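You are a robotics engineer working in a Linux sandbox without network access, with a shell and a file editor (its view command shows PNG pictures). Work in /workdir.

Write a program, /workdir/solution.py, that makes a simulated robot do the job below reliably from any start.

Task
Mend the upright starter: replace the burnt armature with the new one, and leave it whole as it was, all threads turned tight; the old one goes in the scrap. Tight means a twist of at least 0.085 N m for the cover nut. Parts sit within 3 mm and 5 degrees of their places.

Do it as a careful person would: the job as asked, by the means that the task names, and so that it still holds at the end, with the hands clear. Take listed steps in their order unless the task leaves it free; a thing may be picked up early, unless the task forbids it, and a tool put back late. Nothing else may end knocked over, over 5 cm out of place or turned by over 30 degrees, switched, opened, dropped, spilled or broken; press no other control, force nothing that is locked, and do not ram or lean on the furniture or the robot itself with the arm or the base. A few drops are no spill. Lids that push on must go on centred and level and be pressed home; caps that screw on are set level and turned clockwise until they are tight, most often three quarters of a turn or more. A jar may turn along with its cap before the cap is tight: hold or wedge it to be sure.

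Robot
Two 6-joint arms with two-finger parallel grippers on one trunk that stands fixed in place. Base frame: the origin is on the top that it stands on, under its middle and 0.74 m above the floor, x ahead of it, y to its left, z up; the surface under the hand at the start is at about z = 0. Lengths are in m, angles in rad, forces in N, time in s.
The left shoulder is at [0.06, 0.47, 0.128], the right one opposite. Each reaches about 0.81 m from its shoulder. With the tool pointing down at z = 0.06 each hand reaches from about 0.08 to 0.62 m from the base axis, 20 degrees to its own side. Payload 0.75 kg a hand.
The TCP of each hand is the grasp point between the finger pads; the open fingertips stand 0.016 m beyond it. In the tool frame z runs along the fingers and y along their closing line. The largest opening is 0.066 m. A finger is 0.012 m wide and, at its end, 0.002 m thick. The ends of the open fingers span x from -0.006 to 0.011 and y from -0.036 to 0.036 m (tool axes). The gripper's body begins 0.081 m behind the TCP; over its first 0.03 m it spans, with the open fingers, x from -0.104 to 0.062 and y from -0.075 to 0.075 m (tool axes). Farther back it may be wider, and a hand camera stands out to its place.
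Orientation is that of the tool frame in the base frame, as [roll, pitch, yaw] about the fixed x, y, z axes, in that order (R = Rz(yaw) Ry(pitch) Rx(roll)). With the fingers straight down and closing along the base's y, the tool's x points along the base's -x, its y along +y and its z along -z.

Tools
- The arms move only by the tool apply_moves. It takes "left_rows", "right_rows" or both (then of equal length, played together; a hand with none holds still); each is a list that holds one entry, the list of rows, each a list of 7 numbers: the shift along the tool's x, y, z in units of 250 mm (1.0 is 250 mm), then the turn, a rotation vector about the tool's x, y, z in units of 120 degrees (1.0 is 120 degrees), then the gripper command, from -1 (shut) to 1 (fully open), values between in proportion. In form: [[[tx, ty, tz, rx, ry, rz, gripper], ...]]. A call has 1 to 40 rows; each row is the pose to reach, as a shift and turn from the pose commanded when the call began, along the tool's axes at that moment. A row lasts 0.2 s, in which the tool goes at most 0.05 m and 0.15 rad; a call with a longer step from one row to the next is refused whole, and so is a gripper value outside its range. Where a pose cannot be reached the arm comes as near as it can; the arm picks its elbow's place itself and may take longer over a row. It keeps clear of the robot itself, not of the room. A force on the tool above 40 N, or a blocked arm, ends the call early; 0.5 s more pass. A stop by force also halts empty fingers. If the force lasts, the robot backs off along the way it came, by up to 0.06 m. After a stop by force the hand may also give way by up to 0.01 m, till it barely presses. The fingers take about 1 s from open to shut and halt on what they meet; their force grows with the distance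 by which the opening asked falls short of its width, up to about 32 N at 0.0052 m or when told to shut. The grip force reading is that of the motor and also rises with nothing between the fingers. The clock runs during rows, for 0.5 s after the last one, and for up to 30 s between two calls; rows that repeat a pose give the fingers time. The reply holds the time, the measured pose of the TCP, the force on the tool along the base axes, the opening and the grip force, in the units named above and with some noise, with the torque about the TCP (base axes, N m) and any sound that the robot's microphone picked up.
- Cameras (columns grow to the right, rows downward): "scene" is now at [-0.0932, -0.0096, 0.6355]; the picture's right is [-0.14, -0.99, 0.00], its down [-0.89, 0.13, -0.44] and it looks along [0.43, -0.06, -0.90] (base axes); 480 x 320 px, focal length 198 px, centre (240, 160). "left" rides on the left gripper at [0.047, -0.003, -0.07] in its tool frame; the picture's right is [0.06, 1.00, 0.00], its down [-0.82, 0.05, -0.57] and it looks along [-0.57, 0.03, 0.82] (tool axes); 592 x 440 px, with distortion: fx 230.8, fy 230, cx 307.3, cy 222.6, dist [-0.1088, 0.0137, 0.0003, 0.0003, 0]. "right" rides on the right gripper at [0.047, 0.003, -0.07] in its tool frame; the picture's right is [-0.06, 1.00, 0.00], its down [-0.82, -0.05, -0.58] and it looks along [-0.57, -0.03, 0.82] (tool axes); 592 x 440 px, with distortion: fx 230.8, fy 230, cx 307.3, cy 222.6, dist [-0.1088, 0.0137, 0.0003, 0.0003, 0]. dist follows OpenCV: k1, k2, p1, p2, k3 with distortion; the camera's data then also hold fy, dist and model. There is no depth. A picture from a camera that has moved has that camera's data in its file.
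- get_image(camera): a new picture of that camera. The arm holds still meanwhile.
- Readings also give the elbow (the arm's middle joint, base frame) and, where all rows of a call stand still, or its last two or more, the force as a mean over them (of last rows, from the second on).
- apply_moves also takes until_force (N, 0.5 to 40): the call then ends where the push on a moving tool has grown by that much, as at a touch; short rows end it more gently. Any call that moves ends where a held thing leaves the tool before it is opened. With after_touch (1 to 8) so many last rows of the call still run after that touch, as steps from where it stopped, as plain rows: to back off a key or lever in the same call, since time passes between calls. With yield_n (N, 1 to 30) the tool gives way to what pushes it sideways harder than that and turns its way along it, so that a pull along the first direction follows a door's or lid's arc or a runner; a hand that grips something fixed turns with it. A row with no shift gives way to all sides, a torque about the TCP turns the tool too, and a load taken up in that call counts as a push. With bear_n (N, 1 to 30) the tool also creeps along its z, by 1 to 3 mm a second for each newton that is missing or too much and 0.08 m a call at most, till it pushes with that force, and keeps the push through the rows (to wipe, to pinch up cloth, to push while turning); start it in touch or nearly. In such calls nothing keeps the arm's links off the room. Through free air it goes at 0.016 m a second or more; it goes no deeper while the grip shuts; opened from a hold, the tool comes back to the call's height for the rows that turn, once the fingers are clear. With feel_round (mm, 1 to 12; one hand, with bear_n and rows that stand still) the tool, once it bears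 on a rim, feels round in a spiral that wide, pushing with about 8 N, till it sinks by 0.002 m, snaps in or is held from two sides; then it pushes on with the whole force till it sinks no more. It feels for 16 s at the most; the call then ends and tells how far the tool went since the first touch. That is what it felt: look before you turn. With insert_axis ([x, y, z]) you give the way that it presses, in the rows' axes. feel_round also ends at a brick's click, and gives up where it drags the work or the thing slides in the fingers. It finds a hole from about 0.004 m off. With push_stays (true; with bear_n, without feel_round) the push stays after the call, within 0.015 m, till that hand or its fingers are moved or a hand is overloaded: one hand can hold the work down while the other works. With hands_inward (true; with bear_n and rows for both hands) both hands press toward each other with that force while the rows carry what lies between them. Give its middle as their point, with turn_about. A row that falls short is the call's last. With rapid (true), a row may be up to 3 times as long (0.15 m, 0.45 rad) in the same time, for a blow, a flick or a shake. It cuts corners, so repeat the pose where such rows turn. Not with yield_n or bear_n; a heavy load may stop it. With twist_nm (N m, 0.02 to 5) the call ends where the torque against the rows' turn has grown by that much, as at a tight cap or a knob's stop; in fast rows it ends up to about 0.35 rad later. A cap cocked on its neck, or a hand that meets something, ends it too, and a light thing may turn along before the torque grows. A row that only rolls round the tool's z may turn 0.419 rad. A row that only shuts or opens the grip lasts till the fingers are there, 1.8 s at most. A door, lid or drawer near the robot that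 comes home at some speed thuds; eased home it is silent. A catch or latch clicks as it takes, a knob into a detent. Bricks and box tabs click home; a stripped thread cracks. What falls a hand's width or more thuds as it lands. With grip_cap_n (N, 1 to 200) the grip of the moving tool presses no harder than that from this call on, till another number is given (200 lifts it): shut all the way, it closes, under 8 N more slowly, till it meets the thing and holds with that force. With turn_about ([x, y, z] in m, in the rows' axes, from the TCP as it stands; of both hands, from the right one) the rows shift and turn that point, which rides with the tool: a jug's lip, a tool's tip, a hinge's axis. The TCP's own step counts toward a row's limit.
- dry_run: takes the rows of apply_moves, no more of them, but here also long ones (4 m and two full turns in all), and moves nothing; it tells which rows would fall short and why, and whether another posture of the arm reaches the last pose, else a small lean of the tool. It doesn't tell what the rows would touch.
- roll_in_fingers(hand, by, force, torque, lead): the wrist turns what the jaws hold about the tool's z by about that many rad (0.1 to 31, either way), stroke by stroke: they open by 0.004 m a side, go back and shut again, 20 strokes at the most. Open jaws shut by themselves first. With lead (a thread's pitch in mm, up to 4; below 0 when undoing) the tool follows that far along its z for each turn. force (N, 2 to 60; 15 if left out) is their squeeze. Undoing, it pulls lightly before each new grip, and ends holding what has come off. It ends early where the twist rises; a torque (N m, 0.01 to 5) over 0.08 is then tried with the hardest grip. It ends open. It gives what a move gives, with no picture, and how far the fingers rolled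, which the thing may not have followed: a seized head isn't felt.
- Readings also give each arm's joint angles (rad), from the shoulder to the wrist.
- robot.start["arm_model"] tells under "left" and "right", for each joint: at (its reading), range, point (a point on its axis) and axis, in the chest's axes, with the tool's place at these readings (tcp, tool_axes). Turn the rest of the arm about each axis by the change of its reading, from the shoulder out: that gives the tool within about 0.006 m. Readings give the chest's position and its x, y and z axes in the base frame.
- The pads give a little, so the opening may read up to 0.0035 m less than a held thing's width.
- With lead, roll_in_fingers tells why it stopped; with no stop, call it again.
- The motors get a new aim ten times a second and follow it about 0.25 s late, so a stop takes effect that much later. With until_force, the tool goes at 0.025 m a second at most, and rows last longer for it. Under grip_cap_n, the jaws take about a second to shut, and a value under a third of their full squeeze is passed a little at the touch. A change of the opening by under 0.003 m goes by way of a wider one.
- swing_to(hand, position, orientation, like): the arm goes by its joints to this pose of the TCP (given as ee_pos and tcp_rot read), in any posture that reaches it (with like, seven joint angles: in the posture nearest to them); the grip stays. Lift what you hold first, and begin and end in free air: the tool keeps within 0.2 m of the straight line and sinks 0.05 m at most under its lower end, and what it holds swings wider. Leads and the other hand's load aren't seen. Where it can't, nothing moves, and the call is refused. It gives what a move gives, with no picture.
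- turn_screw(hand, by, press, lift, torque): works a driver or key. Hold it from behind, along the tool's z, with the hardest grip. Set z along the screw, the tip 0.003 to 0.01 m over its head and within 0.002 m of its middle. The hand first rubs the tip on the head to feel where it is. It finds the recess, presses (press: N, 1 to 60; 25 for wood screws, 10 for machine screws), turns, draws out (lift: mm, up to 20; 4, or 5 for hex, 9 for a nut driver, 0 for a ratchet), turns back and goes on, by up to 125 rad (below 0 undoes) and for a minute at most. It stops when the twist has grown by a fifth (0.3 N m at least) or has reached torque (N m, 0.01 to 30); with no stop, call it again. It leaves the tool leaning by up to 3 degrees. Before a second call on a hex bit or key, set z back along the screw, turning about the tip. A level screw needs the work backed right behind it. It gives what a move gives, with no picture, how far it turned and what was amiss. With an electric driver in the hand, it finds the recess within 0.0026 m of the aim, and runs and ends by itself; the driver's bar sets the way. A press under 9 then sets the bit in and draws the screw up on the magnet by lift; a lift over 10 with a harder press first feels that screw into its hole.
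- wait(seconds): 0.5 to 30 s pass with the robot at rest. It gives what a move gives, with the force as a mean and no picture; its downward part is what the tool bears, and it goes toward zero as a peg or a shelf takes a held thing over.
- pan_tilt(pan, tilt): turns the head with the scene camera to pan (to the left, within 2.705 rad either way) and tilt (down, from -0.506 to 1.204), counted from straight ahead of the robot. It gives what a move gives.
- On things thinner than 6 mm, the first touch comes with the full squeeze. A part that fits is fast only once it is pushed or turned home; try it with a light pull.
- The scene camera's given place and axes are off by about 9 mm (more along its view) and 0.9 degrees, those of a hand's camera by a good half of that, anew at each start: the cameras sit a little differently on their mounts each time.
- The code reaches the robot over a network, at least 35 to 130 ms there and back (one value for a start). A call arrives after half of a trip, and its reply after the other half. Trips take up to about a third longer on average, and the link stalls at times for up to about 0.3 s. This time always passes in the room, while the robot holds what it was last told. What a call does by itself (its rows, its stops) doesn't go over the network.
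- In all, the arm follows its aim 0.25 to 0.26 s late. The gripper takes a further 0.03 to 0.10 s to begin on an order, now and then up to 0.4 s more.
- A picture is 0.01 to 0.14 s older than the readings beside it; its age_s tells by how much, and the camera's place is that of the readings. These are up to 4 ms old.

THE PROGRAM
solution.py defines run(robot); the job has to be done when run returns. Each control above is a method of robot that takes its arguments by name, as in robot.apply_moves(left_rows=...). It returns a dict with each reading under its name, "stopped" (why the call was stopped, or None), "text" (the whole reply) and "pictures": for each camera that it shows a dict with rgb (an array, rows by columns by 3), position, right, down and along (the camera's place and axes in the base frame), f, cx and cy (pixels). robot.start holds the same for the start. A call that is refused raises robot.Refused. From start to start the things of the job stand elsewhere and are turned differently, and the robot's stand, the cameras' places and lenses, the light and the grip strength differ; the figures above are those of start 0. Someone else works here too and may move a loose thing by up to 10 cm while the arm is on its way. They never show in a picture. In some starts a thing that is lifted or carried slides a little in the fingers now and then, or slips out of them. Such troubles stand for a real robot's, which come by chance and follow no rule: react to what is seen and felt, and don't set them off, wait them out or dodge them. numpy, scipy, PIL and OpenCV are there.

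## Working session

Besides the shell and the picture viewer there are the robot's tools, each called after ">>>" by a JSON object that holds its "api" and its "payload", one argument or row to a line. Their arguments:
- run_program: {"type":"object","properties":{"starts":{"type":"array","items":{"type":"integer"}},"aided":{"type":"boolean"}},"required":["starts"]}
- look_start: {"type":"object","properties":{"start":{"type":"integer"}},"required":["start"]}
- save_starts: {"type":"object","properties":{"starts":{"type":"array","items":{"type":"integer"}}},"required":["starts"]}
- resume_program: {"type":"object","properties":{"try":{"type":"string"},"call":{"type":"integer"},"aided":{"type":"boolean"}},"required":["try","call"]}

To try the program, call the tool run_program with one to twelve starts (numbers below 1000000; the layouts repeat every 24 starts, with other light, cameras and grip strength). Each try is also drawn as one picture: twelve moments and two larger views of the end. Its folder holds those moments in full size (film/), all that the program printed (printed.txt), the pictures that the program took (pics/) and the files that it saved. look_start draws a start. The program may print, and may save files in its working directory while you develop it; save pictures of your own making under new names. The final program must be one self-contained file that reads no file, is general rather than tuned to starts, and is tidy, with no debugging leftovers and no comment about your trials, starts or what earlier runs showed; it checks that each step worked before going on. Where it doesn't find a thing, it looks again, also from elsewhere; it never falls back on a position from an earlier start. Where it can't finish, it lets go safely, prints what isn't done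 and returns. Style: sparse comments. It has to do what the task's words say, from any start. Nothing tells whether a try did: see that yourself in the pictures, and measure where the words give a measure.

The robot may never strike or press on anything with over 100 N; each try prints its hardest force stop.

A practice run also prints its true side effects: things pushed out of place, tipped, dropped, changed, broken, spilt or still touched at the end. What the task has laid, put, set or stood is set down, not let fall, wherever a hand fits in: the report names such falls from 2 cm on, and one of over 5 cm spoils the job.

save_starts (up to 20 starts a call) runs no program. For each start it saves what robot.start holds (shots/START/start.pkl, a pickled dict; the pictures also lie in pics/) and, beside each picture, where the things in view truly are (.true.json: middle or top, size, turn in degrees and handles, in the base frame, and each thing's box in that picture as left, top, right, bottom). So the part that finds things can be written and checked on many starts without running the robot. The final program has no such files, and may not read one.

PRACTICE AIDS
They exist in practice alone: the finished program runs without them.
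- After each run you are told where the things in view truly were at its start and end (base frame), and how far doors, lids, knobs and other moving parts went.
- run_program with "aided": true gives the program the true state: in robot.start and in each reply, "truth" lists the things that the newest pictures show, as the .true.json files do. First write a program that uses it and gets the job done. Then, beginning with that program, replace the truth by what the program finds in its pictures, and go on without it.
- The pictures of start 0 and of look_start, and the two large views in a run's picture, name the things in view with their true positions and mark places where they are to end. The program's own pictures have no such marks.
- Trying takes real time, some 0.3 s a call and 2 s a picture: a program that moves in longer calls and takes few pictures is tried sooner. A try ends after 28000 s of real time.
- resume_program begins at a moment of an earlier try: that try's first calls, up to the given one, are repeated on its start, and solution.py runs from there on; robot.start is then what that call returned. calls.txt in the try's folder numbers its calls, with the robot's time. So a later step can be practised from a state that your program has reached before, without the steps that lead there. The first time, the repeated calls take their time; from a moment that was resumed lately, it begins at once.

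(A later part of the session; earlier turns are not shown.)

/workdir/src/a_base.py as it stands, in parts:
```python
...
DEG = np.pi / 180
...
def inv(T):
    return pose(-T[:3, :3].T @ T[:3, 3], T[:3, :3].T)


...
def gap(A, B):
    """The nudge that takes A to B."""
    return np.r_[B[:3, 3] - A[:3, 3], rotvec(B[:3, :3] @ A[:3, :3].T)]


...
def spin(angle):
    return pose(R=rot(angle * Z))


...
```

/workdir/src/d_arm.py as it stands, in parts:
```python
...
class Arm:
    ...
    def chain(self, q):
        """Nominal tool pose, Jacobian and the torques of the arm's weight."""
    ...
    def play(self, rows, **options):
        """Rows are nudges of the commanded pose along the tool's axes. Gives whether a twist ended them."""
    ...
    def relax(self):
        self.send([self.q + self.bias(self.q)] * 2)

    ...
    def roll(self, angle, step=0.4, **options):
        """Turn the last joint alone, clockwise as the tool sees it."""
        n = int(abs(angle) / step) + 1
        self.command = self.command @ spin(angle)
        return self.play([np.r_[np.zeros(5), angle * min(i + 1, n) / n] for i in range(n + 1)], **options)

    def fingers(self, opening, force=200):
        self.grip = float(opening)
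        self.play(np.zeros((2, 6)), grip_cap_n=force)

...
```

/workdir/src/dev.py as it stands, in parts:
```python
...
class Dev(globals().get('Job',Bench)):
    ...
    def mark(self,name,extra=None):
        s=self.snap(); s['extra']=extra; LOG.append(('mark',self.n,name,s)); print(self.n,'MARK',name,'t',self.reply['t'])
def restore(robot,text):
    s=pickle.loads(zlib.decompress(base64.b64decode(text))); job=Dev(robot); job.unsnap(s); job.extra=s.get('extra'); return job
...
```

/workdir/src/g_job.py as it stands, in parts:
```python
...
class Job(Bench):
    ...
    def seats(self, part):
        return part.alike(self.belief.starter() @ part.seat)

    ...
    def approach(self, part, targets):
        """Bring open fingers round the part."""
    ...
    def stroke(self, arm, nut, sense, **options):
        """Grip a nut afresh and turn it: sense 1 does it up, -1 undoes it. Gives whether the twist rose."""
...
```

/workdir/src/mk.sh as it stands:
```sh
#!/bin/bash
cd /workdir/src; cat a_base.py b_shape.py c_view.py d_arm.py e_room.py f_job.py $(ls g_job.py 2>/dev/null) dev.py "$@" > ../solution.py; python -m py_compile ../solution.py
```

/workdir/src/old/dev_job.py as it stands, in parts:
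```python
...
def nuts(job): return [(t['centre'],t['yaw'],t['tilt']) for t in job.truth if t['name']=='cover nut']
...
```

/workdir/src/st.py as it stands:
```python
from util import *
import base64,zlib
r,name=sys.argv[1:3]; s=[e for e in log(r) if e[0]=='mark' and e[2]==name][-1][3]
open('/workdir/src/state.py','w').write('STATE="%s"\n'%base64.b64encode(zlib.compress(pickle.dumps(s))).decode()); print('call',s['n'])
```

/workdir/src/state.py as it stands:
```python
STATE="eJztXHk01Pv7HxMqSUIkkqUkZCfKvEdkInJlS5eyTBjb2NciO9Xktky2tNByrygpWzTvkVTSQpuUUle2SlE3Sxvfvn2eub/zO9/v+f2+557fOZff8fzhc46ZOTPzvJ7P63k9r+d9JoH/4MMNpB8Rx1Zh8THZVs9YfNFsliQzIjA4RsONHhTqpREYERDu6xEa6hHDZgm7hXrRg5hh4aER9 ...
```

View /workdir/runs/013_start2/film.png

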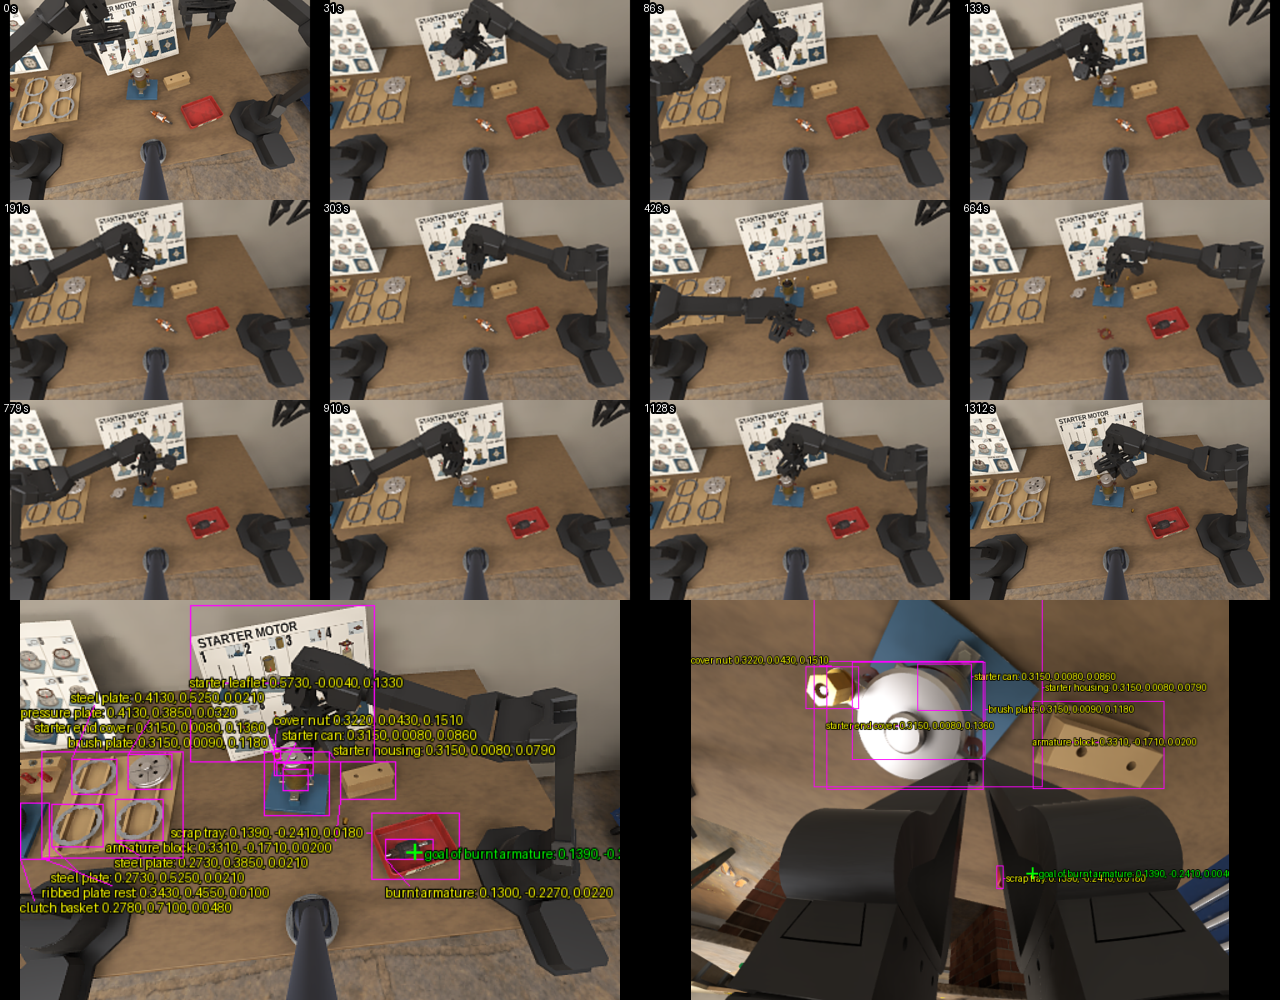

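```bash
cd /workdir/runs/013_start2; sed -n '236,312p' printed.txt | cut -c1-125
```

```text
427 MARK install 3 t 836.4
429 spot cover nut 0.67 m 0 [ 0.11 -0.65 0.34] [ 0.04 0.03 -0.01] 0.99
435 round cover nut l z 18.7 err [-0.3 -0.4 -0. ] [-0.1 0. -0. ] F [-0.4, -0.9, -0.3] Tz 0.01 op 0.0221
436 pinched l z 19.0 F [-0.8, 0.4, 0.8] Tz 0.06 op 0.0116
437 lifted l z 32.8 err [-0.4 1.2 -1.4] [0.1 0.1 0. ] F [-0.8, 1.0, -2.0] Tz 0.01 op 0.0116
438 held cover nut 0.85 m 0 [ 0.28 -0.01 -0.58] [-0.02 0.28 0.01]
440 held cover nut 0.76 m 0 [ 0.02 0.01 -0.04] [-0.06 -0.05 -0. ]
440 learn 0.57 m 5 [-0.46 0.25 -0.43] [0.18 0.04 0.02]
442 held cover nut 0.77 m 0 [-0.02 0.12 0.09] [-0.09 0.04 -0.07]
442 learn 0.59 m 1 [ 0.1 -0.14 -0.08] [0.09 0.01 0. ]
450 aimed l z 160.1 err [-0.7 0.5 0.1] [-0.1 0.3 -0. ] F [-0.3, 1.7, -2.1] Tz -0.02 op 0.0116
451 lower l z 155.8 err [ 0. -0.3 -0.5] [-0.1 -0.1 -0.1] F [7.9, -12.9, 2.2] Tz 0.01 op 0.0116
452 lower l z 151.5 err [ 0.8 -0.5 -1.1] [-0.2 -0.3 0. ] F [5.3, -8.5, 2.8] Tz -0.04 op 0.0116
453 lower l z 148.9 err [1. 0. 0.] [-0.2 -0.2 0. ] F [5.2, -7.1, 9.5] Tz -0.07 op 0.0116
454 lower l z 148.8 err [0.9 0.2 3.7] [-0.5 -0.4 0.1] F [-2.6, 5.9, 3.6] Tz 0.03 op 0.0116
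455 held cover nut 0.78 m 0 [ 0.14 -0.01 0.19] [ 0.09 0.93 -0.01]
 short [ 0.19 0.58 -1.36 -0.01 0.65 0.05]
459 learn 0.54 m 0 [ 0.03 0.07 -0.07] [ 0.05 -0.01 0.01]
459 seated cover nut 0.57 m 1 [ 0.44 0.38 -1.52] [ 0.27 -0.09 -0. ]
459 MARK tighten 3 t 887.9
461 learn 0.52 m 4 [-0.16 0.09 -0.36] [-0.13 -0.04 -0. ]
463 round cover nut l z 169.2 err [ 0.1 -0.6 -0.3] [-0. -0. 0.] F [3.6, -6.0, 2.2] Tz -0.04 op 0.0215
478 stroke 260 l z 168.8 err [ 0.8 0. -0.7] [ 0.1 0.2 100.3] F [-1.9, 2.2, -0.9] Tz 0.09 op 0.0099
483 stroke 299 l z 169.1 err [0. 0.3 0.2] [ 0.2 0.4 60.7] F [1.4, -0.6, 0.3] Tz 0.13 op 0.0099
487 stroke 299 l z 169.0 err [0.2 0.3 0.8] [ 0.2 0.3 61.1] F [0.3, -0.2, 0.2] Tz 0.14 op 0.0099
497 stroke 299 l z 167.1 err [ 0.9 0.1 -0.5] [-0. 0.2 61.1] F [5.0, -9.4, 4.4] Tz 0.13 op 0.0099
502 stroke 299 l z 166.9 err [ 0.4 -0.1 -0. ] [ 0. 0. 60.7] F [1.0, -2.1, 0.3] Tz 0.13 op 0.0099
506 stroke 299 l z 166.6 err [ 0.4 -0.1 0.3] [-0.1 0.1 61.1] F [4.8, -7.1, 1.0] Tz 0.12 op 0.0099
513 stroke 299 l z 165.3 err [-0.3 0. -0.3] [ 0.2 -0.1 60.9] F [0.9, -1.5, 0.0] Tz 0.13 op 0.0099
518 STOPPED stopped in row 30 (left hand): the torque grew by the amount asked; the commanded pose is now the measured one
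519 stroke 243 l z 163.2 err [ 0.5 0.5 -1.7] [ 0.2 -0.2 116.8] F [2.2, -5.9, 1.1] Tz 0.04 op 0.0099
520 twist l z 163.3 F [-1.8, 3.8, -0.2] Tz 0.16 op 0.0099
521 twist l z 163.2 F [4.1, -8.2, 2.4] Tz 0.15 op 0.0099
522 twist l z 163.3 F [-2.2, 4.0, 0.6] Tz 0.21 op 0.0099
523 twist l z 163.1 F [4.9, -9.0, 2.8] Tz 0.18 op 0.0099
524 twist l z 163.1 F [4.5, -6.6, 1.6] Tz 0.23 op 0.0099
525 twist l z 163.2 F [-1.0, -0.1, -0.8] Tz 0.23 op 0.0099
526 twist l z 163.2 F [4.1, -9.0, 2.0] Tz 0.2 op 0.0099
536 STOPPED stopped in row 21 (left hand): the torque grew by the amount asked; the commanded pose is now the measured one
537 stroke 165 l z 164.4 err [ 2.4 5.5 -0.1] [ -0.3 1.5 -165. ] F [5.0, -8.2, 3.2] Tz -0.01 op 0.0096
538 twist l z 164.2 F [1.5, -3.6, 0.6] Tz 0.32 op 0.0096
542 learn 0.39 m 36 [ 2.66 -0.28 -0.24] [-0.13 -0.02 0.43]
542 learn 0.39 m 36 [ 2.66 -0.28 -0.24] [-0.13 -0.02 0.42]
542 seated cover nut 0.68 m 14 [ 2.46 0.22 -1.06] [-0.87 1.4 -0. ]
542 MARK install 4 t 1064.5
545 spot cover nut 0.80 m 0 [-0.05 -0.52 -0.24] [-0. -0.09 0. ] 0.95
554 round cover nut r z 18.6 err [-0.2 0.4 -1.8] [ 0. 0.2 -0. ] F [-1.3, -1.9, -0.4] Tz -0.04 op 0.0218
555 pinched r z 19.4 F [-2.7, -2.6, -0.4] Tz -0.07 op 0.0102
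556 lifted r z 36.1 err [-1.1 0.3 0.2] [0.1 0.2 0.1] F [-3.4, -2.7, -1.0] Tz -0.02 op 0.0102
557 held cover nut 0.88 m 1 [-1.55 0.02 -0.51] [-0.09 -0.82 -0.01]
559 held cover nut 0.75 m 0 [-0.4 0.06 0.34] [-0.1 -0.84 -0.05]
559 learn 0.46 m 38 [-1.13 0.68 0.56] [-0.01 -0.17 0.62]
561 held cover nut 0.79 m 0 [-0.33 0.12 0.43] [-0.03 -0.97 -0.13]
561 learn 0.49 m 15 [-0.39 0.33 0.17] [-0.06 -0.17 0.28]
569 aimed r z 159.8 err [ 0.2 0. -0.2] [-0.1 -0.1 0.2] F [-5.6, -9.8, -5.3] Tz 0.02 op 0.0099
570 lower r z 155.7 err [ 0.5 0.9 -0.4] [ 0.4 -0.2 -0. ] F [7.7, 14.9, 2.8] Tz 0.03 op 0.0099
571 lower r z 152.1 err [ 0.4 1.5 -0.2] [ 0.5 -0.1 0. ] F [3.7, 9.4, 3.1] Tz 0.02 op 0.0099
572 lower r z 151.7 err [0.4 1.8 3.1] [ 0.7 -0.1 -0. ] F [-0.2, -0.1, 1.6] Tz -0.03 op 0.0099
573 held cover nut 0.93 m 0 [-0.22 0.03 0.43] [ 0. 0.27 -0.04]
 short [ 0.66 2.18 1.22 0.35 -0.15 0.2 ]
577 learn 0.45 m 12 [-0.05 0.07 0.04] [ 0.09 -0.19 0.3 ]
577 seated cover nut 0.78 m 11 [-0.07 0.98 2.42] [-4.13 -0.11 -0. ]
577 MARK tighten 4 t 1119.4
579 learn 0.44 m 6 [ 0.46 0.53 -0.01] [-0.07 -0.02 0.19]
582 round cover nut r z 169.4 err [-0. 0.3 -0.1] [ 0.1 -0.1 0.2] F [2.6, 4.6, 1.0] Tz -0.03 op 0.0221
593 stroke 260 r z 170.1 err [0.1 0.3 0.6] [ 0.1 -0.2 99.9] F [-1.3, -1.7, 0.4] Tz 0.12 op 0.0122
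604 stroke 260 r z 170.2 err [0.7 0.1 1.2] [ 0.2 -0.3 99.7] F [0.4, -0.3, 0.2] Tz 0.12 op 0.0129
618 stroke 260 r z 170.5 err [0.1 0.8 2.2] [ 0.4 -0.2 100.1] F [0.9, 4.0, 2.7] Tz 0.1 op 0.0122
630 stroke 260 r z 169.0 err [ 0.6 -0.5 1.2] [ 0.2 0. 100.1] F [-3.3, -8.0, 0.0] Tz 0.08 op 0.0122
645 STOPPED stopped in row 3 (right hand): the torque grew by the amount asked; the commanded pose is now the measured one
646 stroke 48 r z 168.2 err [0.1 0.1 1. ] [ 0.1 -0.1 -48.5] F [6.7, 10.4, 5.0] Tz 0.06 op 0.0119
647 twist r z 168.2 F [2.9, 4.5, 1.5] Tz 0.14 op 0.0119
648 twist r z 168.3 F [5.3, 8.9, 4.8] Tz 0.12 op 0.0119
649 twist r z 168.4 F [2.7, 2.1, 2.4] Tz 0.15 op 0.0119
650 twist r z 168.5 F [1.9, 3.4, 2.3] Tz 0.14 op 0.0119
651 twist r z 168.4 F [3.5, 6.2, 2.7] Tz 0.09 op 0.0119
652 twist r z 168.4 F [3.5, 4.9, 4.0] Tz 0.09 op 0.0119
```

```bash
cd /workdir/runs/013_start2; sed -n '97,212p' printed.txt | cut -c1-125 | grep -v "lower r z [6-9][0-9]\.\|learn"
```

```text
222 MARK install 5 t 494.4
226 spot new armature 0.12 m 12 [ -7.87 -11.51 1. ] [ -0.04 0.07 -11.98] -0.12
search new armature 0.5448882333634308 [-0. -0.13 0.01]
230 spot new armature 0.60 m 1 [ 1.27 1.11 -1.38] [ 0.06 -0.23 -0.61] 0.56
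234 round new armature r z 28.9 err [-0.7 -0.1 -0.2] [-0.1 -0. 0.2] F [0.6, 1.1, -0.4] Tz -0.06 op 0.0287
235 pinched r z 29.0 F [1.4, 2.4, 1.2] Tz -0.05 op 0.0215
238 lifted r z 16.3 err [ 0.3 -0.6 0.4] [ 0.1 -0.1 -0.1] F [-0.6, -0.6, -4.2] Tz 0.1 op 0.0208
239 held new armature 0.75 m 1 [-0.48 0.34 -1.54] [-0.1 -0.82 -0.03]
243 held new armature 0.57 m 1 [ 0.93 -1.9 -0.85] [0.78 0.24 0.74]
243 held new armature 0.53 m 0 [ 1.8 -0.87 -1.41] [0.37 0.52 0.34]
245 held new armature 0.57 m 0 [ 0.33 -0.1 -0.47] [0.04 0.05 0.04]
245 held new armature 0.55 m 0 [ 0.6 0.27 -0.7 ] [-0.11 0.12 -0.09]
253 aimed r z 118.0 err [1. 0. 1.] [ 0.1 -0.1 -0.1] F [0.2, 0.3, -2.2] Tz 0.0 op 0.0208
254 lower r z 112.8 err [-0.4 -0. -0.3] [-0. 0.1 0.1] F [7.3, 12.5, 1.0] Tz -0.04 op 0.0208
255 lower r z 106.4 err [ 0.5 -0.3 -1.7] [-0.1 -0.1 -0.1] F [3.8, 6.6, 1.1] Tz 0.0 op 0.0208
256 lower r z 103.4 err [-0.5 -0.1 0.2] [-0.1 0.1 0.2] F [5.8, 10.7, 0.6] Tz 0.07 op 0.0208
258 held new armature 0.68 m 0 [-1.07 0.32 0.49] [-0.13 -0.34 -0.1 ]
 short [ 0.77 -0.39 70.57 -0.22 -0.12 0.02]
260 held new armature 0.63 m 0 [ 0.17 -0.45 -0.19] [0.19 0.02 0.18]
268 aimed r z 102.3 err [ 0.1 -1.4 -0.2] [-0.4 0.1 0.1] F [-3.2, -5.3, -5.8] Tz 0.02 op 0.0208
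277 lower r z 59.4 err [0. 0.6 1.8] [ 0.4 0. -0.6] F [1.0, 1.1, 1.6] Tz -0.04 op 0.0208
278 held new armature 0.55 m 4 [-5.63 0.87 -5.8 ] [-0.4 -3.94 -0.14]
278 held new armature 0.60 m 1 [ 1.42 1.33 -0.25] [-0.54 0.63 -0.52]
 short [ 1.43 0.08 32.18 0.49 -0.65 -0.26]
280 held new armature 0.58 m 0 [0.35 0.11 0.18] [-0.03 0.21 -0.02]
280 held new armature 0.57 m 0 [0.32 0.04 0.04] [-0. 0.16 0.01]
288 aimed r z 64.5 err [-1. -0.8 0.4] [-0.2 0. 0.1] F [-0.7, -2.9, -4.2] Tz 0.11 op 0.0208
290 lower r z 57.0 err [-0.7 2. 1.6] [ 0.3 -0.1 -0.1] F [2.2, 4.0, -1.3] Tz -0.08 op 0.0208
291 lower r z 51.7 err [-0. 1.5 0.8] [ 0.4 -0.1 -0. ] F [-1.2, 0.9, 2.1] Tz -0.1 op 0.0208
292 lower r z 47.2 err [0.1 1.5 1. ] [ 0.3 -0. -0. ] F [-0.9, 0.3, 1.3] Tz -0.05 op 0.0208
293 lower r z 42.7 err [-0. 1.5 1. ] [ 0.4 -0.1 0.3] F [-1.1, 1.9, 1.0] Tz -0.05 op 0.0208
294 lower r z 37.6 err [-0.1 1.4 0.4] [ 0.5 -0.1 0.1] F [1.5, 1.9, 0.4] Tz 0.05 op 0.0208
295 lower r z 32.6 err [0. 1.1 0.1] [ 0.4 -0.1 -0. ] F [0.3, 3.1, 1.2] Tz 0.0 op 0.0208
296 lower r z 30.8 err [-0.1 1.8 2.8] [ 0.4 -0.3 -0. ] F [-0.4, -0.2, 4.1] Tz 0.0 op 0.0208
297 held new armature 0.70 m 0 [-2.65 -0.63 -0.04] [ 0.28 -1.36 0.21]
 short [ 0.32 -0.84 1.82 -1.04 0.31 0.02]
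299 held new armature 0.69 m 0 [-0.85 0.52 -0.13] [-0.21 -0.47 -0.17]
307 aimed r z 34.5 err [ 1.6 -0.9 0.6] [ 0. 0. -0.2] F [0.1, -0.5, -4.8] Tz -0.08 op 0.0208
308 lower r z 31.1 err [0.3 0.3 0.2] [0.1 0.1 0.1] F [-0.9, -4.1, -1.5] Tz 0.09 op 0.0208
309 lower r z 29.5 err [1. 1.9 2.2] [ 0.5 0.1 -0.3] F [3.6, 3.9, 5.1] Tz 0.06 op 0.0208
310 lower r z 29.9 err [0.9 2.9 6.1] [ 1. -0.3 -0.1] F [4.2, 4.7, 8.5] Tz -0.1 op 0.0208
311 held new armature 0.43 m 10 [10.28 -0.26 -1.78] [0.17 4.21 0.07]
311 held new armature 0.53 m 8 [ 14.82 1.19 -11.93] [-0.48 4.71 -0.56]
 short [ 3.59 11.92 19. 5.55 -1.77 0. ]
313 held new armature 0.41 m 1 [ 4.24 -0.62 1.47] [0.3 2.75 0.23]
313 held new armature 0.45 m 1 [5.4 0.16 6.15] [-0.14 4.33 -0.05]
321 aimed r z 40.8 err [0.7 0.9 6.9] [ 0.7 -0.3 0. ] F [-2.8, -6.3, 9.7] Tz -0.11 op 0.0208
322 lower r z 40.6 err [0.5 1.4 3.3] [ 0.5 -0.2 -0.1] F [3.3, 1.6, 20.6] Tz -0.05 op 0.0208
323 lower r z 38.9 err [0.7 2.5 5.1] [ 0.9 -0.2 -0.1] F [3.6, 4.2, 22.7] Tz -0.08 op 0.0208
324 held new armature 0.41 m 1 [ 1. -0. 1.88] [0.13 0.98 0.21]
324 held new armature 0.44 m 1 [-0.5 0.28 1.93] [-0.03 0.24 0.16]
 short [ 2.49 7.94 8.88 1.82 -0.56 -0.2 ]
326 held new armature 0.68 m 15 [-2.76 -0.11 6.42] [-0.12 1.19 -0.24]
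334 aimed r z 29.4 err [-0.3 -1.2 -4.3] [-0.6 0.3 0. ] F [0.8, 1.2, -1.8] Tz 0.03 op 0.0208
335 lower r z 29.1 err [0.4 1. 3.3] [ 0.3 -0.1 0.1] F [0.3, -0.5, 11.2] Tz -0.14 op 0.0208
336 lower r z 28.4 err [0.8 2.5 6.1] [ 0.9 -0.3 -0.1] F [3.4, 4.8, 15.4] Tz -0.01 op 0.0208
337 held new armature 0.72 m 0 [-0.95 -0.25 -0.29] [ 0.13 -0.67 0.07]
 short [-0.04 -0.97 0.48 -0.29 0.31 -0.07]
341 seated new armature 0.65 m 1 [ 0.01 -0.38 1.39] [-0.32 0.07 0. ]
341 MARK install 1 t 694.8
345 spot brush plate 0.49 m 0 [-0. -0.2 -0.09] [ 0.02 -0.12 0.07] 0.00
352 round brush plate l z 25.3 err [-0.3 0.2 0.9] [-0.1 0.5 0. ] F [-0.5, -2.1, -0.4] Tz 0.0 op 0.0564
353 pinched l z 25.4 F [0.7, -2.2, -0.3] Tz -0.01 op 0.0413
354 lifted l z 37.6 err [ 0.4 2. -1.5] [ 0.3 -0. -0.2] F [-0.3, 5.5, -2.1] Tz -0.08 op 0.0413
355 held brush plate 0.53 m 0 [ 0.14 -0.01 0.78] [-0.3 0.44 -0. ]
355 held brush plate 0.53 m 0 [ 0.13 -0.02 0.76] [-0.33 0.49 -0. ]
357 held brush plate 0.56 m 0 [-0.01 -0.03 0.12] [ 0.36 -0.14 0.02]
357 held brush plate 0.56 m 0 [-0.01 -0.03 0.12] [ 0.36 -0.15 0.02]
359 held brush plate 0.57 m 0 [-0.02 -0. 0.14] [ 0.13 -0.13 0.03]
359 held brush plate 0.56 m 0 [-0.02 -0. 0.15] [ 0.12 -0.15 0.03]
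367 aimed l z 160.9 err [ 0.6 -0.6 0.9] [-0.2 -0.3 0.1] F [2.6, -6.0, 1.2] Tz 0.02 op 0.0413
368 lower l z 159.0 err [ 0.5 -0.7 2.8] [-0.1 -0.1 -0. ] F [9.0, -15.7, 3.9] Tz -0.05 op 0.0413
369 lower l z 155.4 err [ 0.1 -0.1 3.8] [-0.4 -0.3 -0. ] F [7.4, -12.4, 4.7] Tz -0.03 op 0.0413
370 held brush plate 0.54 m 0 [ 0.06 -0.03 -0.05] [ 0.12 0.02 -0.02]
370 held brush plate 0.54 m 0 [ 0.06 -0.02 -0.04] [ 0.13 0.01 -0.02]
 short [ 0.89 -0.85 41.4 -0.56 -0.46 0.13]
372 held brush plate 0.56 m 0 [-0.02 0.01 0.08] [ 0.05 -0.18 -0.02]
372 held brush plate 0.56 m 0 [-0.01 0.01 0.08] [ 0.06 -0.18 -0.02]
380 aimed l z 158.6 err [-0.6 -0. -0.8] [ 0. 0.2 -0.1] F [5.0, -8.8, 3.4] Tz 0.03 op 0.0413
381 lower l z 152.0 err [-0.1 0.5 -2. ] [ 0. -0.1 0. ] F [9.3, -16.9, 4.1] Tz -0.02 op 0.0413
382 lower l z 146.2 err [-0. 0. -3.2] [0.1 0. 0. ] F [-3.0, 4.1, -1.1] Tz 0.0 op 0.0413
383 lower l z 142.8 err [ 0.5 -0.1 -2.1] [ 0.2 -0. -0.1] F [9.0, -17.5, 4.1] Tz 0.11 op 0.0413
384 lower l z 139.0 err [ 0.2 -0.1 -1.2] [ 0.2 0.1 -0. ] F [8.6, -15.9, 2.6] Tz 0.05 op 0.0413
385 lower l z 133.8 err [ 0.1 -0.1 -1.8] [ 0.3 0.2 -0. ] F [8.4, -16.0, 3.1] Tz 0.03 op 0.0413
386 lower l z 129.2 err [ 0.3 -0.3 -1.8] [0.3 0.2 0.1] F [9.5, -15.4, 3.2] Tz -0.08 op 0.0413
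387 lower l z 124.5 err [ 0.3 0.5 -2. ] [0.3 0.1 0.1] F [7.8, -15.6, 1.7] Tz 0.08 op 0.0413
388 lower l z 122.6 err [-0.1 0.1 0.7] [0.1 0.1 0. ] F [6.8, -13.1, 3.0] Tz 0.03 op 0.0413
389 lower l z 116.4 err [ 0. 0.3 -0.9] [0.1 0. 0. ] F [5.7, -10.5, 0.6] Tz -0.01 op 0.0413
390 lower l z 113.9 err [ 0.2 -0. 1.2] [-0.2 -0.1 0. ] F [6.1, -12.2, 5.7] Tz -0.02 op 0.0413
391 held brush plate 0.52 m 0 [-0.02 0.02 -0.65] [-0.35 1.16 0.03]
391 held brush plate 0.52 m 0 [-0.01 0.01 -0.66] [-0.34 1.23 0.04]
 short [-0.42 -0.17 0.58 0.87 -0.54 -0.08]
395 seated brush plate 0.64 m 0 [-0.33 -0.09 0.01] [-0.5 -0.06 -0.04]
395 MARK install 2 t 781.0
```

```bash
cd /workdir/runs/013_start14; sed -i 's/  */ /g' printed.txt; grep -v "learn\|stroke\|lower . z [1-9][0-9][0-9]\.\|lower . z [4-9][0-9]\." printed.txt | cut -c1-125 | head -110
```

```text
35 MARK set_aside 3 t 102.7
42 round cover nut l z 165.5 err [-0.2 -0.2 1. ] [-0.2 0.3 0.1] F [-0.1, 0.5, -0.9] Tz 0.0 op 0.0219
79 pulled l z 172.9 err [-0.2 -0.1 -0.8] [-0. -0. 0.] F [0.0, -0.4, -4.6] Tz -0.01 op 0.0101
79 pinched l z 172.9 F [0.0, -0.4, -4.6] Tz -0.01 op 0.0101
80 lifted l z 169.0 err [-0.1 -0.4 -0.4] [ 0. 0. -0.1] F [0.2, -0.9, -0.9] Tz 0.02 op 0.0101
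81 held cover nut 0.52 m 1 [-0.37 0.07 0.59] [-0.15 -3.11 -0.05]
81 held cover nut 0.52 m 0 [ 0.21 0.06 -1.15] [-0.11 -6.16 -0.05]
83 held cover nut 0.65 m 0 [-0.32 0.03 0.71] [-0.07 1.02 -0.02]
85 lower l z 5.3 err [-0.2 -1.2 0.3] [-0.3 0.1 0. ] F [0.3, -0.7, 3.2] Tz 0.0 op 0.0101
86 lower l z 2.3 err [-0.2 -1.6 -0. ] [-0.3 0. 0. ] F [-0.8, -0.4, 3.0] Tz 0.01 op 0.0101
87 lower l z -0.5 err [-0.1 -1.9 -0.2] [-0.3 0. 0.1] F [-1.0, -1.5, 3.0] Tz -0.03 op 0.0101
88 lower l z -1.3 err [ 0.1 -2.4 1.7] [-0.4 0. 0.1] F [0.1, -3.5, 8.7] Tz 0.01 op 0.0101
89 lower l z -1.8 err [-0.3 -2.7 3.8] [-0.6 0.1 -0. ] F [-0.7, 0.8, 10.3] Tz 0.11 op 0.0101
93 spot cover nut 0.71 m 0 [-0.23 0.31 -1.39] [-0. 0.04 -0.07] 0.91
93 MARK set_aside 4 t 224.5
99 round cover nut l z 163.5 err [-0.4 0.2 -1. ] [ 0.2 -0.1 -0. ] F [0.2, 0.2, -0.5] Tz -0.11 op 0.022
139 pulled l z 176.0 err [-0.6 -0. 2.2] [-0. 0.2 -0. ] F [-3.6, 7.3, -4.7] Tz 0.07 op 0.0101
139 pinched l z 176.0 F [-3.6, 7.3, -4.7] Tz 0.07 op 0.0101
140 lifted l z 173.1 err [-0.9 0.5 0.6] [-0. 0.2 -0. ] F [-3.0, 7.0, -1.9] Tz 0.04 op 0.0101
141 held cover nut 0.67 m 1 [-0.77 0.04 1.04] [-0.01 1.31 -0.03]
143 held cover nut 0.69 m 0 [-0.58 0. 0.31] [-0.08 -2. 0.01]
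145 lower l z 2.3 err [-1. 2.1 -1.6] [0.4 0.3 0. ] F [-1.5, 6.4, 0.6] Tz 0.03 op 0.0101
146 lower l z 1.8 err [-0.6 -0.5 0.5] [-0.2 0.2 0. ] F [-3.0, 9.6, 0.3] Tz 0.06 op 0.0101
147 lower l z -1.4 err [-0.6 1. 0. ] [0.1 0.3 0.1] F [-1.0, 2.8, 1.8] Tz 0.06 op 0.0101
148 lower l z -2.1 err [-0.1 -0.6 2. ] [-0.2 0.2 0.1] F [-1.8, 12.9, 1.4] Tz -0.04 op 0.0101
152 spot cover nut 0.73 m 0 [-0.43 -0.24 -0.88] [ 0.01 -0. -0.01] 0.97
152 MARK set_aside 2 t 349.8
156 round end cover l z 136.9 err [-0.2 0.6 -0.1] [ 0.2 -0.1 -0.2] F [0.6, 1.9, 0.1] Tz -0.09 op 0.0659
157 pinched l z 137.1 F [0.0, 1.4, 0.1] Tz -0.05 op 0.0511
158 lifted l z 161.8 err [-0.4 -1.4 -3.2] [ 0.1 0.2 -0.1] F [5.4, -11.3, 1.5] Tz 0.02 op 0.0511
159 held end cover 0.55 m 0 [-0.99 0.05 -0.01] [-0.09 -0.03 -0.19]
159 held end cover 0.55 m 0 [-0.99 0.04 -0.01] [-0.08 -0.04 -0.19]
161 held end cover 0.51 m 0 [ 0.04 -0.11 -0.08] [ 0.2 -0.02 0.04]
161 held end cover 0.52 m 0 [ 0.05 -0.11 -0.08] [ 0.19 -0. 0.04]
163 lower l z 4.9 err [ 0.1 -0.4 0.2] [-0.2 -0.1 -0. ] F [-0.4, 0.1, 3.2] Tz 0.0 op 0.0511
164 lower l z 2.8 err [ 0.9 -1.3 0.8] [-0.4 -0.3 -0. ] F [0.7, -0.9, 2.4] Tz -0.04 op 0.0511
165 lower l z 1.2 err [ 0.6 -0.9 1.8] [-0.4 -0.3 0. ] F [4.4, -4.1, 8.1] Tz 0.05 op 0.0511
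166 lower l z 1.1 err [ 1. -1.3 4.4] [-0.5 -0.4 0. ] F [0.9, -0.4, 9.0] Tz 0.09 op 0.0511
170 spot end cover 0.54 m 2 [-0.02 -0.28 -0.17] [0.32 0.4 0. ] 0.00
170 MARK set_aside 1 t 388.9
173 round brush plate l z 134.7 err [ 0.1 -0.5 0.4] [-0. 0.2 0.1] F [0.9, -4.9, 0.6] Tz -0.01 op 0.056
174 pinched l z 134.8 F [3.5, -10.2, 2.2] Tz 0.01 op 0.0414
175 lifted l z 167.4 err [ 0. 1. -0.6] [ 0.1 0.1 -0.1] F [1.5, -3.2, -0.7] Tz -0.05 op 0.0414
176 held brush plate 0.54 m 0 [ 1.03 -0.01 0.76] [ 0.07 -0.19 0.07]
176 held brush plate 0.54 m 0 [ 1.04 -0.01 0.77] [ 0.07 -0.24 0.09]
178 held brush plate 0.50 m 0 [-0.09 0.01 0.15] [ 0.16 -0.2 0.02]
178 held brush plate 0.50 m 0 [-0.09 0.01 0.14] [ 0.16 -0.19 0.01]
180 lower l z 7.7 err [ 0. 0. -0.4] [-0.2 -0.1 0. ] F [1.7, -0.4, 3.1] Tz -0.05 op 0.0414
181 lower l z 5.4 err [-0.3 -1.1 -0.1] [-0.2 0.2 0.3] F [-5.4, 5.6, 0.4] Tz 0.08 op 0.0414
182 lower l z 4.5 err [-0.1 -1.2 1.7] [-0.4 0.1 0.2] F [-0.4, -0.3, 6.1] Tz 0.07 op 0.0414
183 lower l z 4.4 err [-0.1 -1.3 4.2] [-0.4 0.1 0.2] F [-1.2, 0.2, 10.3] Tz 0.07 op 0.0414
187 spot brush plate 0.52 m 0 [-0.25 0.01 -0.14] [ 0. -0.18 0.05] 0.00
187 MARK scrap 0 t 423.2
194 round burnt armature r z 133.1 err [-0.2 0.2 -0.8] [-0.1 0.2 0.1] F [2.5, 7.5, 1.4] Tz 0.11 op 0.0291
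195 pinched r z 133.3 F [1.0, 3.4, -0.1] Tz 0.04 op 0.0215
196 lifted r z 130.5 err [-1.8 0.1 5.5] [ 0.7 -0.1 0.1] F [-0.4, -1.6, -2.1] Tz 0.1 op 0.0215
197 held burnt armature 0.49 m 2 [ 3.18 0.91 -0.96] [-0.28 1.67 -0.39]
197 held burnt armature 0.49 m 1 [ 3.22 0.91 -1.18] [-0.28 1.62 -0.38]
199 held burnt armature 0.57 m 0 [-1.48 -0.58 -0.82] [ 0.25 -0.89 0.2 ]
199 held burnt armature 0.58 m 0 [-1.48 -0.6 -0.81] [ 0.27 -0.89 0.2 ]
201 lower r z 29.5 err [0.3 0.1 1.1] [ 0.1 -0.3 -0.3] F [-0.4, -1.8, 2.1] Tz 0.12 op 0.0209
202 lower r z 28.3 err [0.6 0.3 3. ] [ 0.2 -0.5 -0.2] F [2.4, 1.3, 7.9] Tz -0.11 op 0.0209
203 lower r z 26.9 err [1.1 0.9 4.5] [ 0.3 -0.6 0. ] F [-1.2, -0.4, 9.2] Tz -0.19 op 0.0209
207 spot burnt armature 0.58 m 1 [-1.17 -0.67 -1.88] [ 0.15 -0.11 -0.56] 0.98
207 MARK install 5 t 472.7
209 spot new armature 0.58 m 1 [-8.57 3.58 0.61] [ 0.1 -0.01 -0.09] 0.69
211 spot new armature 0.61 m 0 [0.15 0.18 0.31] [ 0.2 -0.01 0.02] 0.67
220 round new armature r z 31.0 err [ 0.9 1.2 -0.6] [ 0.4 -0.3 -0. ] F [3.1, 3.8, -1.0] Tz -0.11 op 0.0289
221 pinched r z 31.2 F [2.2, 2.2, 0.6] Tz 0.05 op 0.0217
224 lifted r z 21.4 err [1. 1. 3.3] [ 0.2 -0.4 0.3] F [4.1, 3.7, -2.6] Tz 0.0 op 0.0209
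225 held new armature 0.71 m 1 [ 2.78 -0.37 0.48] [0.22 2.26 0.12]
227 held new armature 0.57 m 1 [ 4.94 -0.6 2.16] [0.21 2.98 0.29]
227 held new armature 0.47 m 8 [-24.75 -2.78 -11.19] [ 1.22 -22.64 1.29]
229 held new armature 0.61 m 1 [-3.17 0.91 -1.5 ] [-0.41 -1.94 -0.22]
237 aimed r z 116.9 err [ 0.2 0. -0.1] [-0. -0.1 0. ] F [2.5, 6.1, -0.4] Tz -0.01 op 0.0209
248 held new armature 0.57 m 0 [ 0.63 0.27 -0.52] [-0.1 0.15 -0.09]
248 held new armature 0.38 m 7 [-14.47 0.52 -11.76] [ -0.43 -17.68 0.55]
 short [ 0.91 1.95 43.61 0.45 -0.21 0.03]
250 held new armature 0.63 m 0 [-0.92 0.91 0.02] [-0.4 -0.43 -0.31]
251 aimed r z 75.5 err [-0.8 -0. -0.1] [-0.1 -0.5 0.1] F [-2.5, -5.4, -3.8] Tz 0.14 op 0.0209
259 lower r z 37.3 err [0.7 1.3 0. ] [ 0.5 -0.1 -0.1] F [1.3, 1.5, 0.7] Tz -0.04 op 0.0209
260 lower r z 33.7 err [0.9 1.3 1.1] [ 0.5 -0.1 -0.2] F [1.2, 1.7, 1.6] Tz -0.11 op 0.0209
261 lower r z 28.7 err [1. 1.7 0.9] [ 0.5 -0. -0.2] F [4.6, 6.1, 5.8] Tz -0.02 op 0.0209
262 lower r z 28.8 err [0.6 2.6 5.8] [ 0.9 -0.1 -0.3] F [2.2, 3.5, 7.0] Tz -0.01 op 0.0209
263 held new armature 0.64 m 1 [-3.12 -1.78 -1.32] [ 0.82 -1.97 0.6 ]
 short [ 0.79 0.17 0.95 -1.43 -0.59 -0.5 ]
267 seated new armature 0.66 m 1 [ 0.33 -0.46 0.86] [-0.34 -0.14 0. ]
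267 MARK install 1 t 569.2
270 spot brush plate 0.52 m 0 [ 0.32 0.5 -0.03] [ 0.02 -0.16 0.11] 0.00
273 round brush plate l z 24.6 err [-0. -0.3 0.1] [-0.3 0. -0.2] F [-1.0, -0.8, 0.0] Tz 0.11 op 0.0564
274 pinched l z 25.2 F [0.3, 1.0, -0.2] Tz -0.02 op 0.0414
275 lifted l z 39.0 err [-0.2 0.4 -0.2] [ 0.1 0.2 -0.4] F [-2.3, 1.8, -2.3] Tz 0.02 op 0.0414
276 held brush plate 0.51 m 0 [ 0.07 -0.03 0.09] [ 0.31 0.5 -0.22]
276 held brush plate 0.51 m 0 [ 0.07 -0.03 0.09] [ 0.3 0.51 -0.22]
278 held brush plate 0.51 m 0 [ 0.11 -0.02 0.07] [-0.02 -0.18 -0.04]
278 held brush plate 0.51 m 0 [ 0.11 -0.02 0.07] [-0.01 -0.21 -0.03]
280 held brush plate 0.53 m 0 [ 0.03 0.01 -0.33] [-0.19 0.61 -0.03]
280 held brush plate 0.53 m 0 [ 0.05 0.01 -0.37] [-0.22 0.64 -0.02]
288 aimed l z 159.8 err [ 0.4 -0.4 -0.2] [0.4 0. 0.1] F [2.4, -5.1, 1.2] Tz -0.03 op 0.0414
295 held brush plate 0.53 m 0 [-0.04 -0.02 0.71] [ 0.2 -1.22 -0.01]
295 held brush plate 0.52 m 0 [-0.05 -0.02 0.79] [ 0.22 -1.37 -0.01]
 short [ 0.08 -0.39 18.16 -0.59 -0.5 0.07]
297 held brush plate 0.54 m 0 [-0.07 -0. 0.14] [ 0.2 -0.14 -0.01]
297 held brush plate 0.54 m 0 [-0.08 -0. 0.17] [ 0.17 -0.17 -0.01]
298 aimed l z 136.3 err [-0. -0.2 0.2] [-0.2 -0.1 -0.1] F [-0.3, -0.1, -0.5] Tz 0.05 op 0.0414
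305 held brush plate 0.54 m 0 [ 0.14 0.02 -0.77] [0.06 1.41 0.03]
305 held brush plate 0.54 m 0 [ 0.14 0.02 -0.8 ] [0.08 1.49 0.04]
 short [ 0.11 -0.34 0.35 0.53 0.87 -0.07]
309 seated brush plate 0.62 m 0 [-0.24 -0.27 -0.21] [-0.28 0.11 -0.14]
309 MARK install 2 t 636.6
```

```bash
cd /workdir/src; python st.py 013_start0 "tighten 4"; cat > e9.py <<'E'
def main(robot):
    job=restore(robot,STATE); nut=job.nuts[1]; job.free_places=lambda p:[]
    arm,hold=job.approach(nut,job.seats(nut))
    def steps(n,d,tag):
        out=[]; q0=arm.q[5]
        for i in range(n):
            arm.command=arm.command@spin(d*DEG); arm.play([np.r_[np.zeros(5),d*DEG]]*4)
            lag=gap(np.eye(4),inv(arm.chain(arm.q)[0])@arm.command)[5]
            out.append('%.1f:%.2f/%.0f/%.1f'%(arm.sign*(arm.q[5]-q0)/DEG,arm.twist,lag*1e3,arm.opening*1e3))
            if arm.opening>0.0108: break
        print(job.n,tag,' '.join(out))
    def regrip():
        for k in range(4):
            arm.fingers(0.022); arm.roll((-60+20*k)*DEG-arm.sign*arm.q[5]); arm.fingers(0)
            if arm.opening<.0104: break
        print('regrip',k,arm.opening)
    job.trace=lambda *a:None
    for k in range(6): job.stroke(arm,nut,1,twist_nm=.08)
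    arm.fingers(.022); arm.roll(-150*DEG-arm.sign*arm.q[5]); arm.fingers(0); steps(12,2,'free')
    q0=arm.q[5]
    for k in range(3):
        s=arm.roll(85*DEG,step=.04,twist_nm=.04); print(s,arm.sign*(arm.q[5]-q0)/DEG,arm.twist)
        if s: break
    else:
        job.stroke(arm,nut,1,step=.1,twist_nm=.04)
    steps(25,2,'rise'); arm.relax(); job.mark('a')
    steps(20,-2,'back'); steps(25,2,'again'); arm.relax()
    for k in range(4):
        regrip(); steps(25,2,'more')
E
./mk.sh state.py e9.py
```

```text
call 429
```

>>> {"api": "resume_program", "payload": {
  "try": "013_start0",
  "call": 429,
  "aided": true
}}

```text
start 0: the program crashed; ended at 1111 s after 70 calls; force stops 0; side effects: st nut0 is still touched; picture: runs/014_start0/film.png
truly, at the start (base frame, m): starter housing middle [0.208, 0.123, 0.079], turned -69.0 degrees; starter can middle [0.208, 0.123, 0.086], turned -69.0 degrees; new armature middle [0.35, 0.058, 0.018], turned 170.0 degrees; brush plate middle [0.208, 0.123, 0.118], turned -69.0 degrees; starter end cover middle [0.208, 0.123, 0.134], turned -69.0 degrees; cover nut middle [0.196, 0.155, 0.152], turned -69.0 degrees; cover nut middle [0.221, 0.09, 0.152], turned -69.0 degrees; scrap top [0.275, -0.336, 0.004], turned -81.0 degrees; armature block middle [0.193, -0.132, 0.02], turned -69.0 degrees; starter leaflet middle [0.48, 0.024, 0.133], turned -89.0 degrees; pressure plate middle [0.363, 0.435, 0.032], turned -80.0 degrees; steel plate middle [0.223, 0.435, 0.021], turned -94.0 degrees; scrap tray middle [0.275, -0.336, 0.018], turned -81.0 degrees; ribbed plate rest middle [0.293, 0.505, 0.01], turned -90.0 degrees
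truly, at the end (base frame, m): starter housing middle [0.208, 0.123, 0.079], turned -69.0 degrees; starter can middle [0.208, 0.123, 0.086], turned -69.0 degrees; brush plate middle [0.208, 0.124, 0.118], turned -69.0 degrees; starter end cover middle [0.209, 0.123, 0.134], turned -70.0 degrees; cover nut middle [0.196, 0.156, 0.152], turned -104.0 degrees; cover nut middle [0.221, 0.09, 0.152], turned 9.0 degrees; burnt armature middle [0.271, -0.344, 0.022], turned -4.0 degrees; scrap top [0.275, -0.337, 0.004], turned -81.0 degrees; steel plate middle [0.223, 0.435, 0.021], turned -94.0 degrees; starter leaflet middle [0.48, 0.024, 0.133], turned -89.0 degrees; armature block middle [0.193, -0.132, 0.02], turned -69.0 degrees; pressure plate middle [0.363, 0.435, 0.032], turned -80.0 degrees; scrap tray middle [0.275, -0.337, 0.018], turned -81.0 degrees; ribbed plate rest middle [0.293, 0.505, 0.01], turned -90.0 degrees; steel plate middle [0.223, 0.575, 0.021], turned -83.0 degrees
431 learn 0.54 m 2 [ 0.28 -0.06  0.05] [ 0.05  0.03 -0.01]
433   round cover nut l z 169.0 err [ 0.5  0.1 -0.5] [ 0.1 -0.1 -0.2] F [1.2, 0.1, -1.0] Tz -0.11 op 0.0215
484 free 1.6:0.15/7/10.1 3.8:0.13/4/10.1 5.4:0.11/10/10.1 7.3:0.17/11/10.1 9.8:0.13/3/10.1 11.3:0.13/12/9.9 13.7:0.14/6/9.9 15.8:0.10/4/9.9 17.0:0.12/16/9.9 19.3:0.14/12/9.9 21.7:0.14/5/9.9 23.3:0.16/12/9.9
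False 85.10019954636444 0.16
False 170.32288353648076 0.2
False 254.92186764163873 0.16
Traceback (most recent call last):
  File "solution.py", line 1479, in run
    try: main(robot)
         ~~~~^^^^^^^
  File "solution.py", line 1506, in main
    job.stroke(arm,nut,1,step=.1,twist_nm=.04)
    ~~~~~~~~~~^^^^^^^^^^^^^^^^^^^^^^^^^^^^^^^^
  File "solution.py", line 1407, in stroke
    stopped = arm.roll(sense * STROKE / 2 - arm.sign * start, **options)
  File "solution.py", line 816, in roll
    return self.play([np.r_[np.zeros(5), angle * min(i + 1, n) / n] for i in range(n + 1)], **options)
           ~~~~~~~~~^^^^^^^^^^^^^^^^^^^^^^^^^^^^^^^^^^^^^^^^^^^^^^^^^^^^^^^^^^^^^^^^^^^^^^^^^^^^^^^^^^
  File "solution.py", line 703, in play
    stopped = self.job.call("apply_moves", **{f"{self.side}_rows": [rows]}, **options)["stopped"]
              ~~~~~~~~~~~~~^^^^^^^^^^^^^^^^^^^^^^^^^^^^^^^^^^^^^^^^^^^^^^^^^^^^^^^^^^^
  File "solution.py", line 1440, in call
    r=super().call(name,**k); self.n+=1; self.reply=r
  File "solution.py", line 998, in call
    reply = getattr(self.robot, name)(**arguments)
Refused: the rows must be a list of 1 to 40 entries
```

```bash
cd /workdir/src; sed -i 's/job.stroke(arm,nut,1,step=.1,twist_nm=.04)/job.stroke(arm,nut,1,step=.14,twist_nm=.04)/' e9.py; ./mk.sh state.py e9.py
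```

```text
(no output)
```

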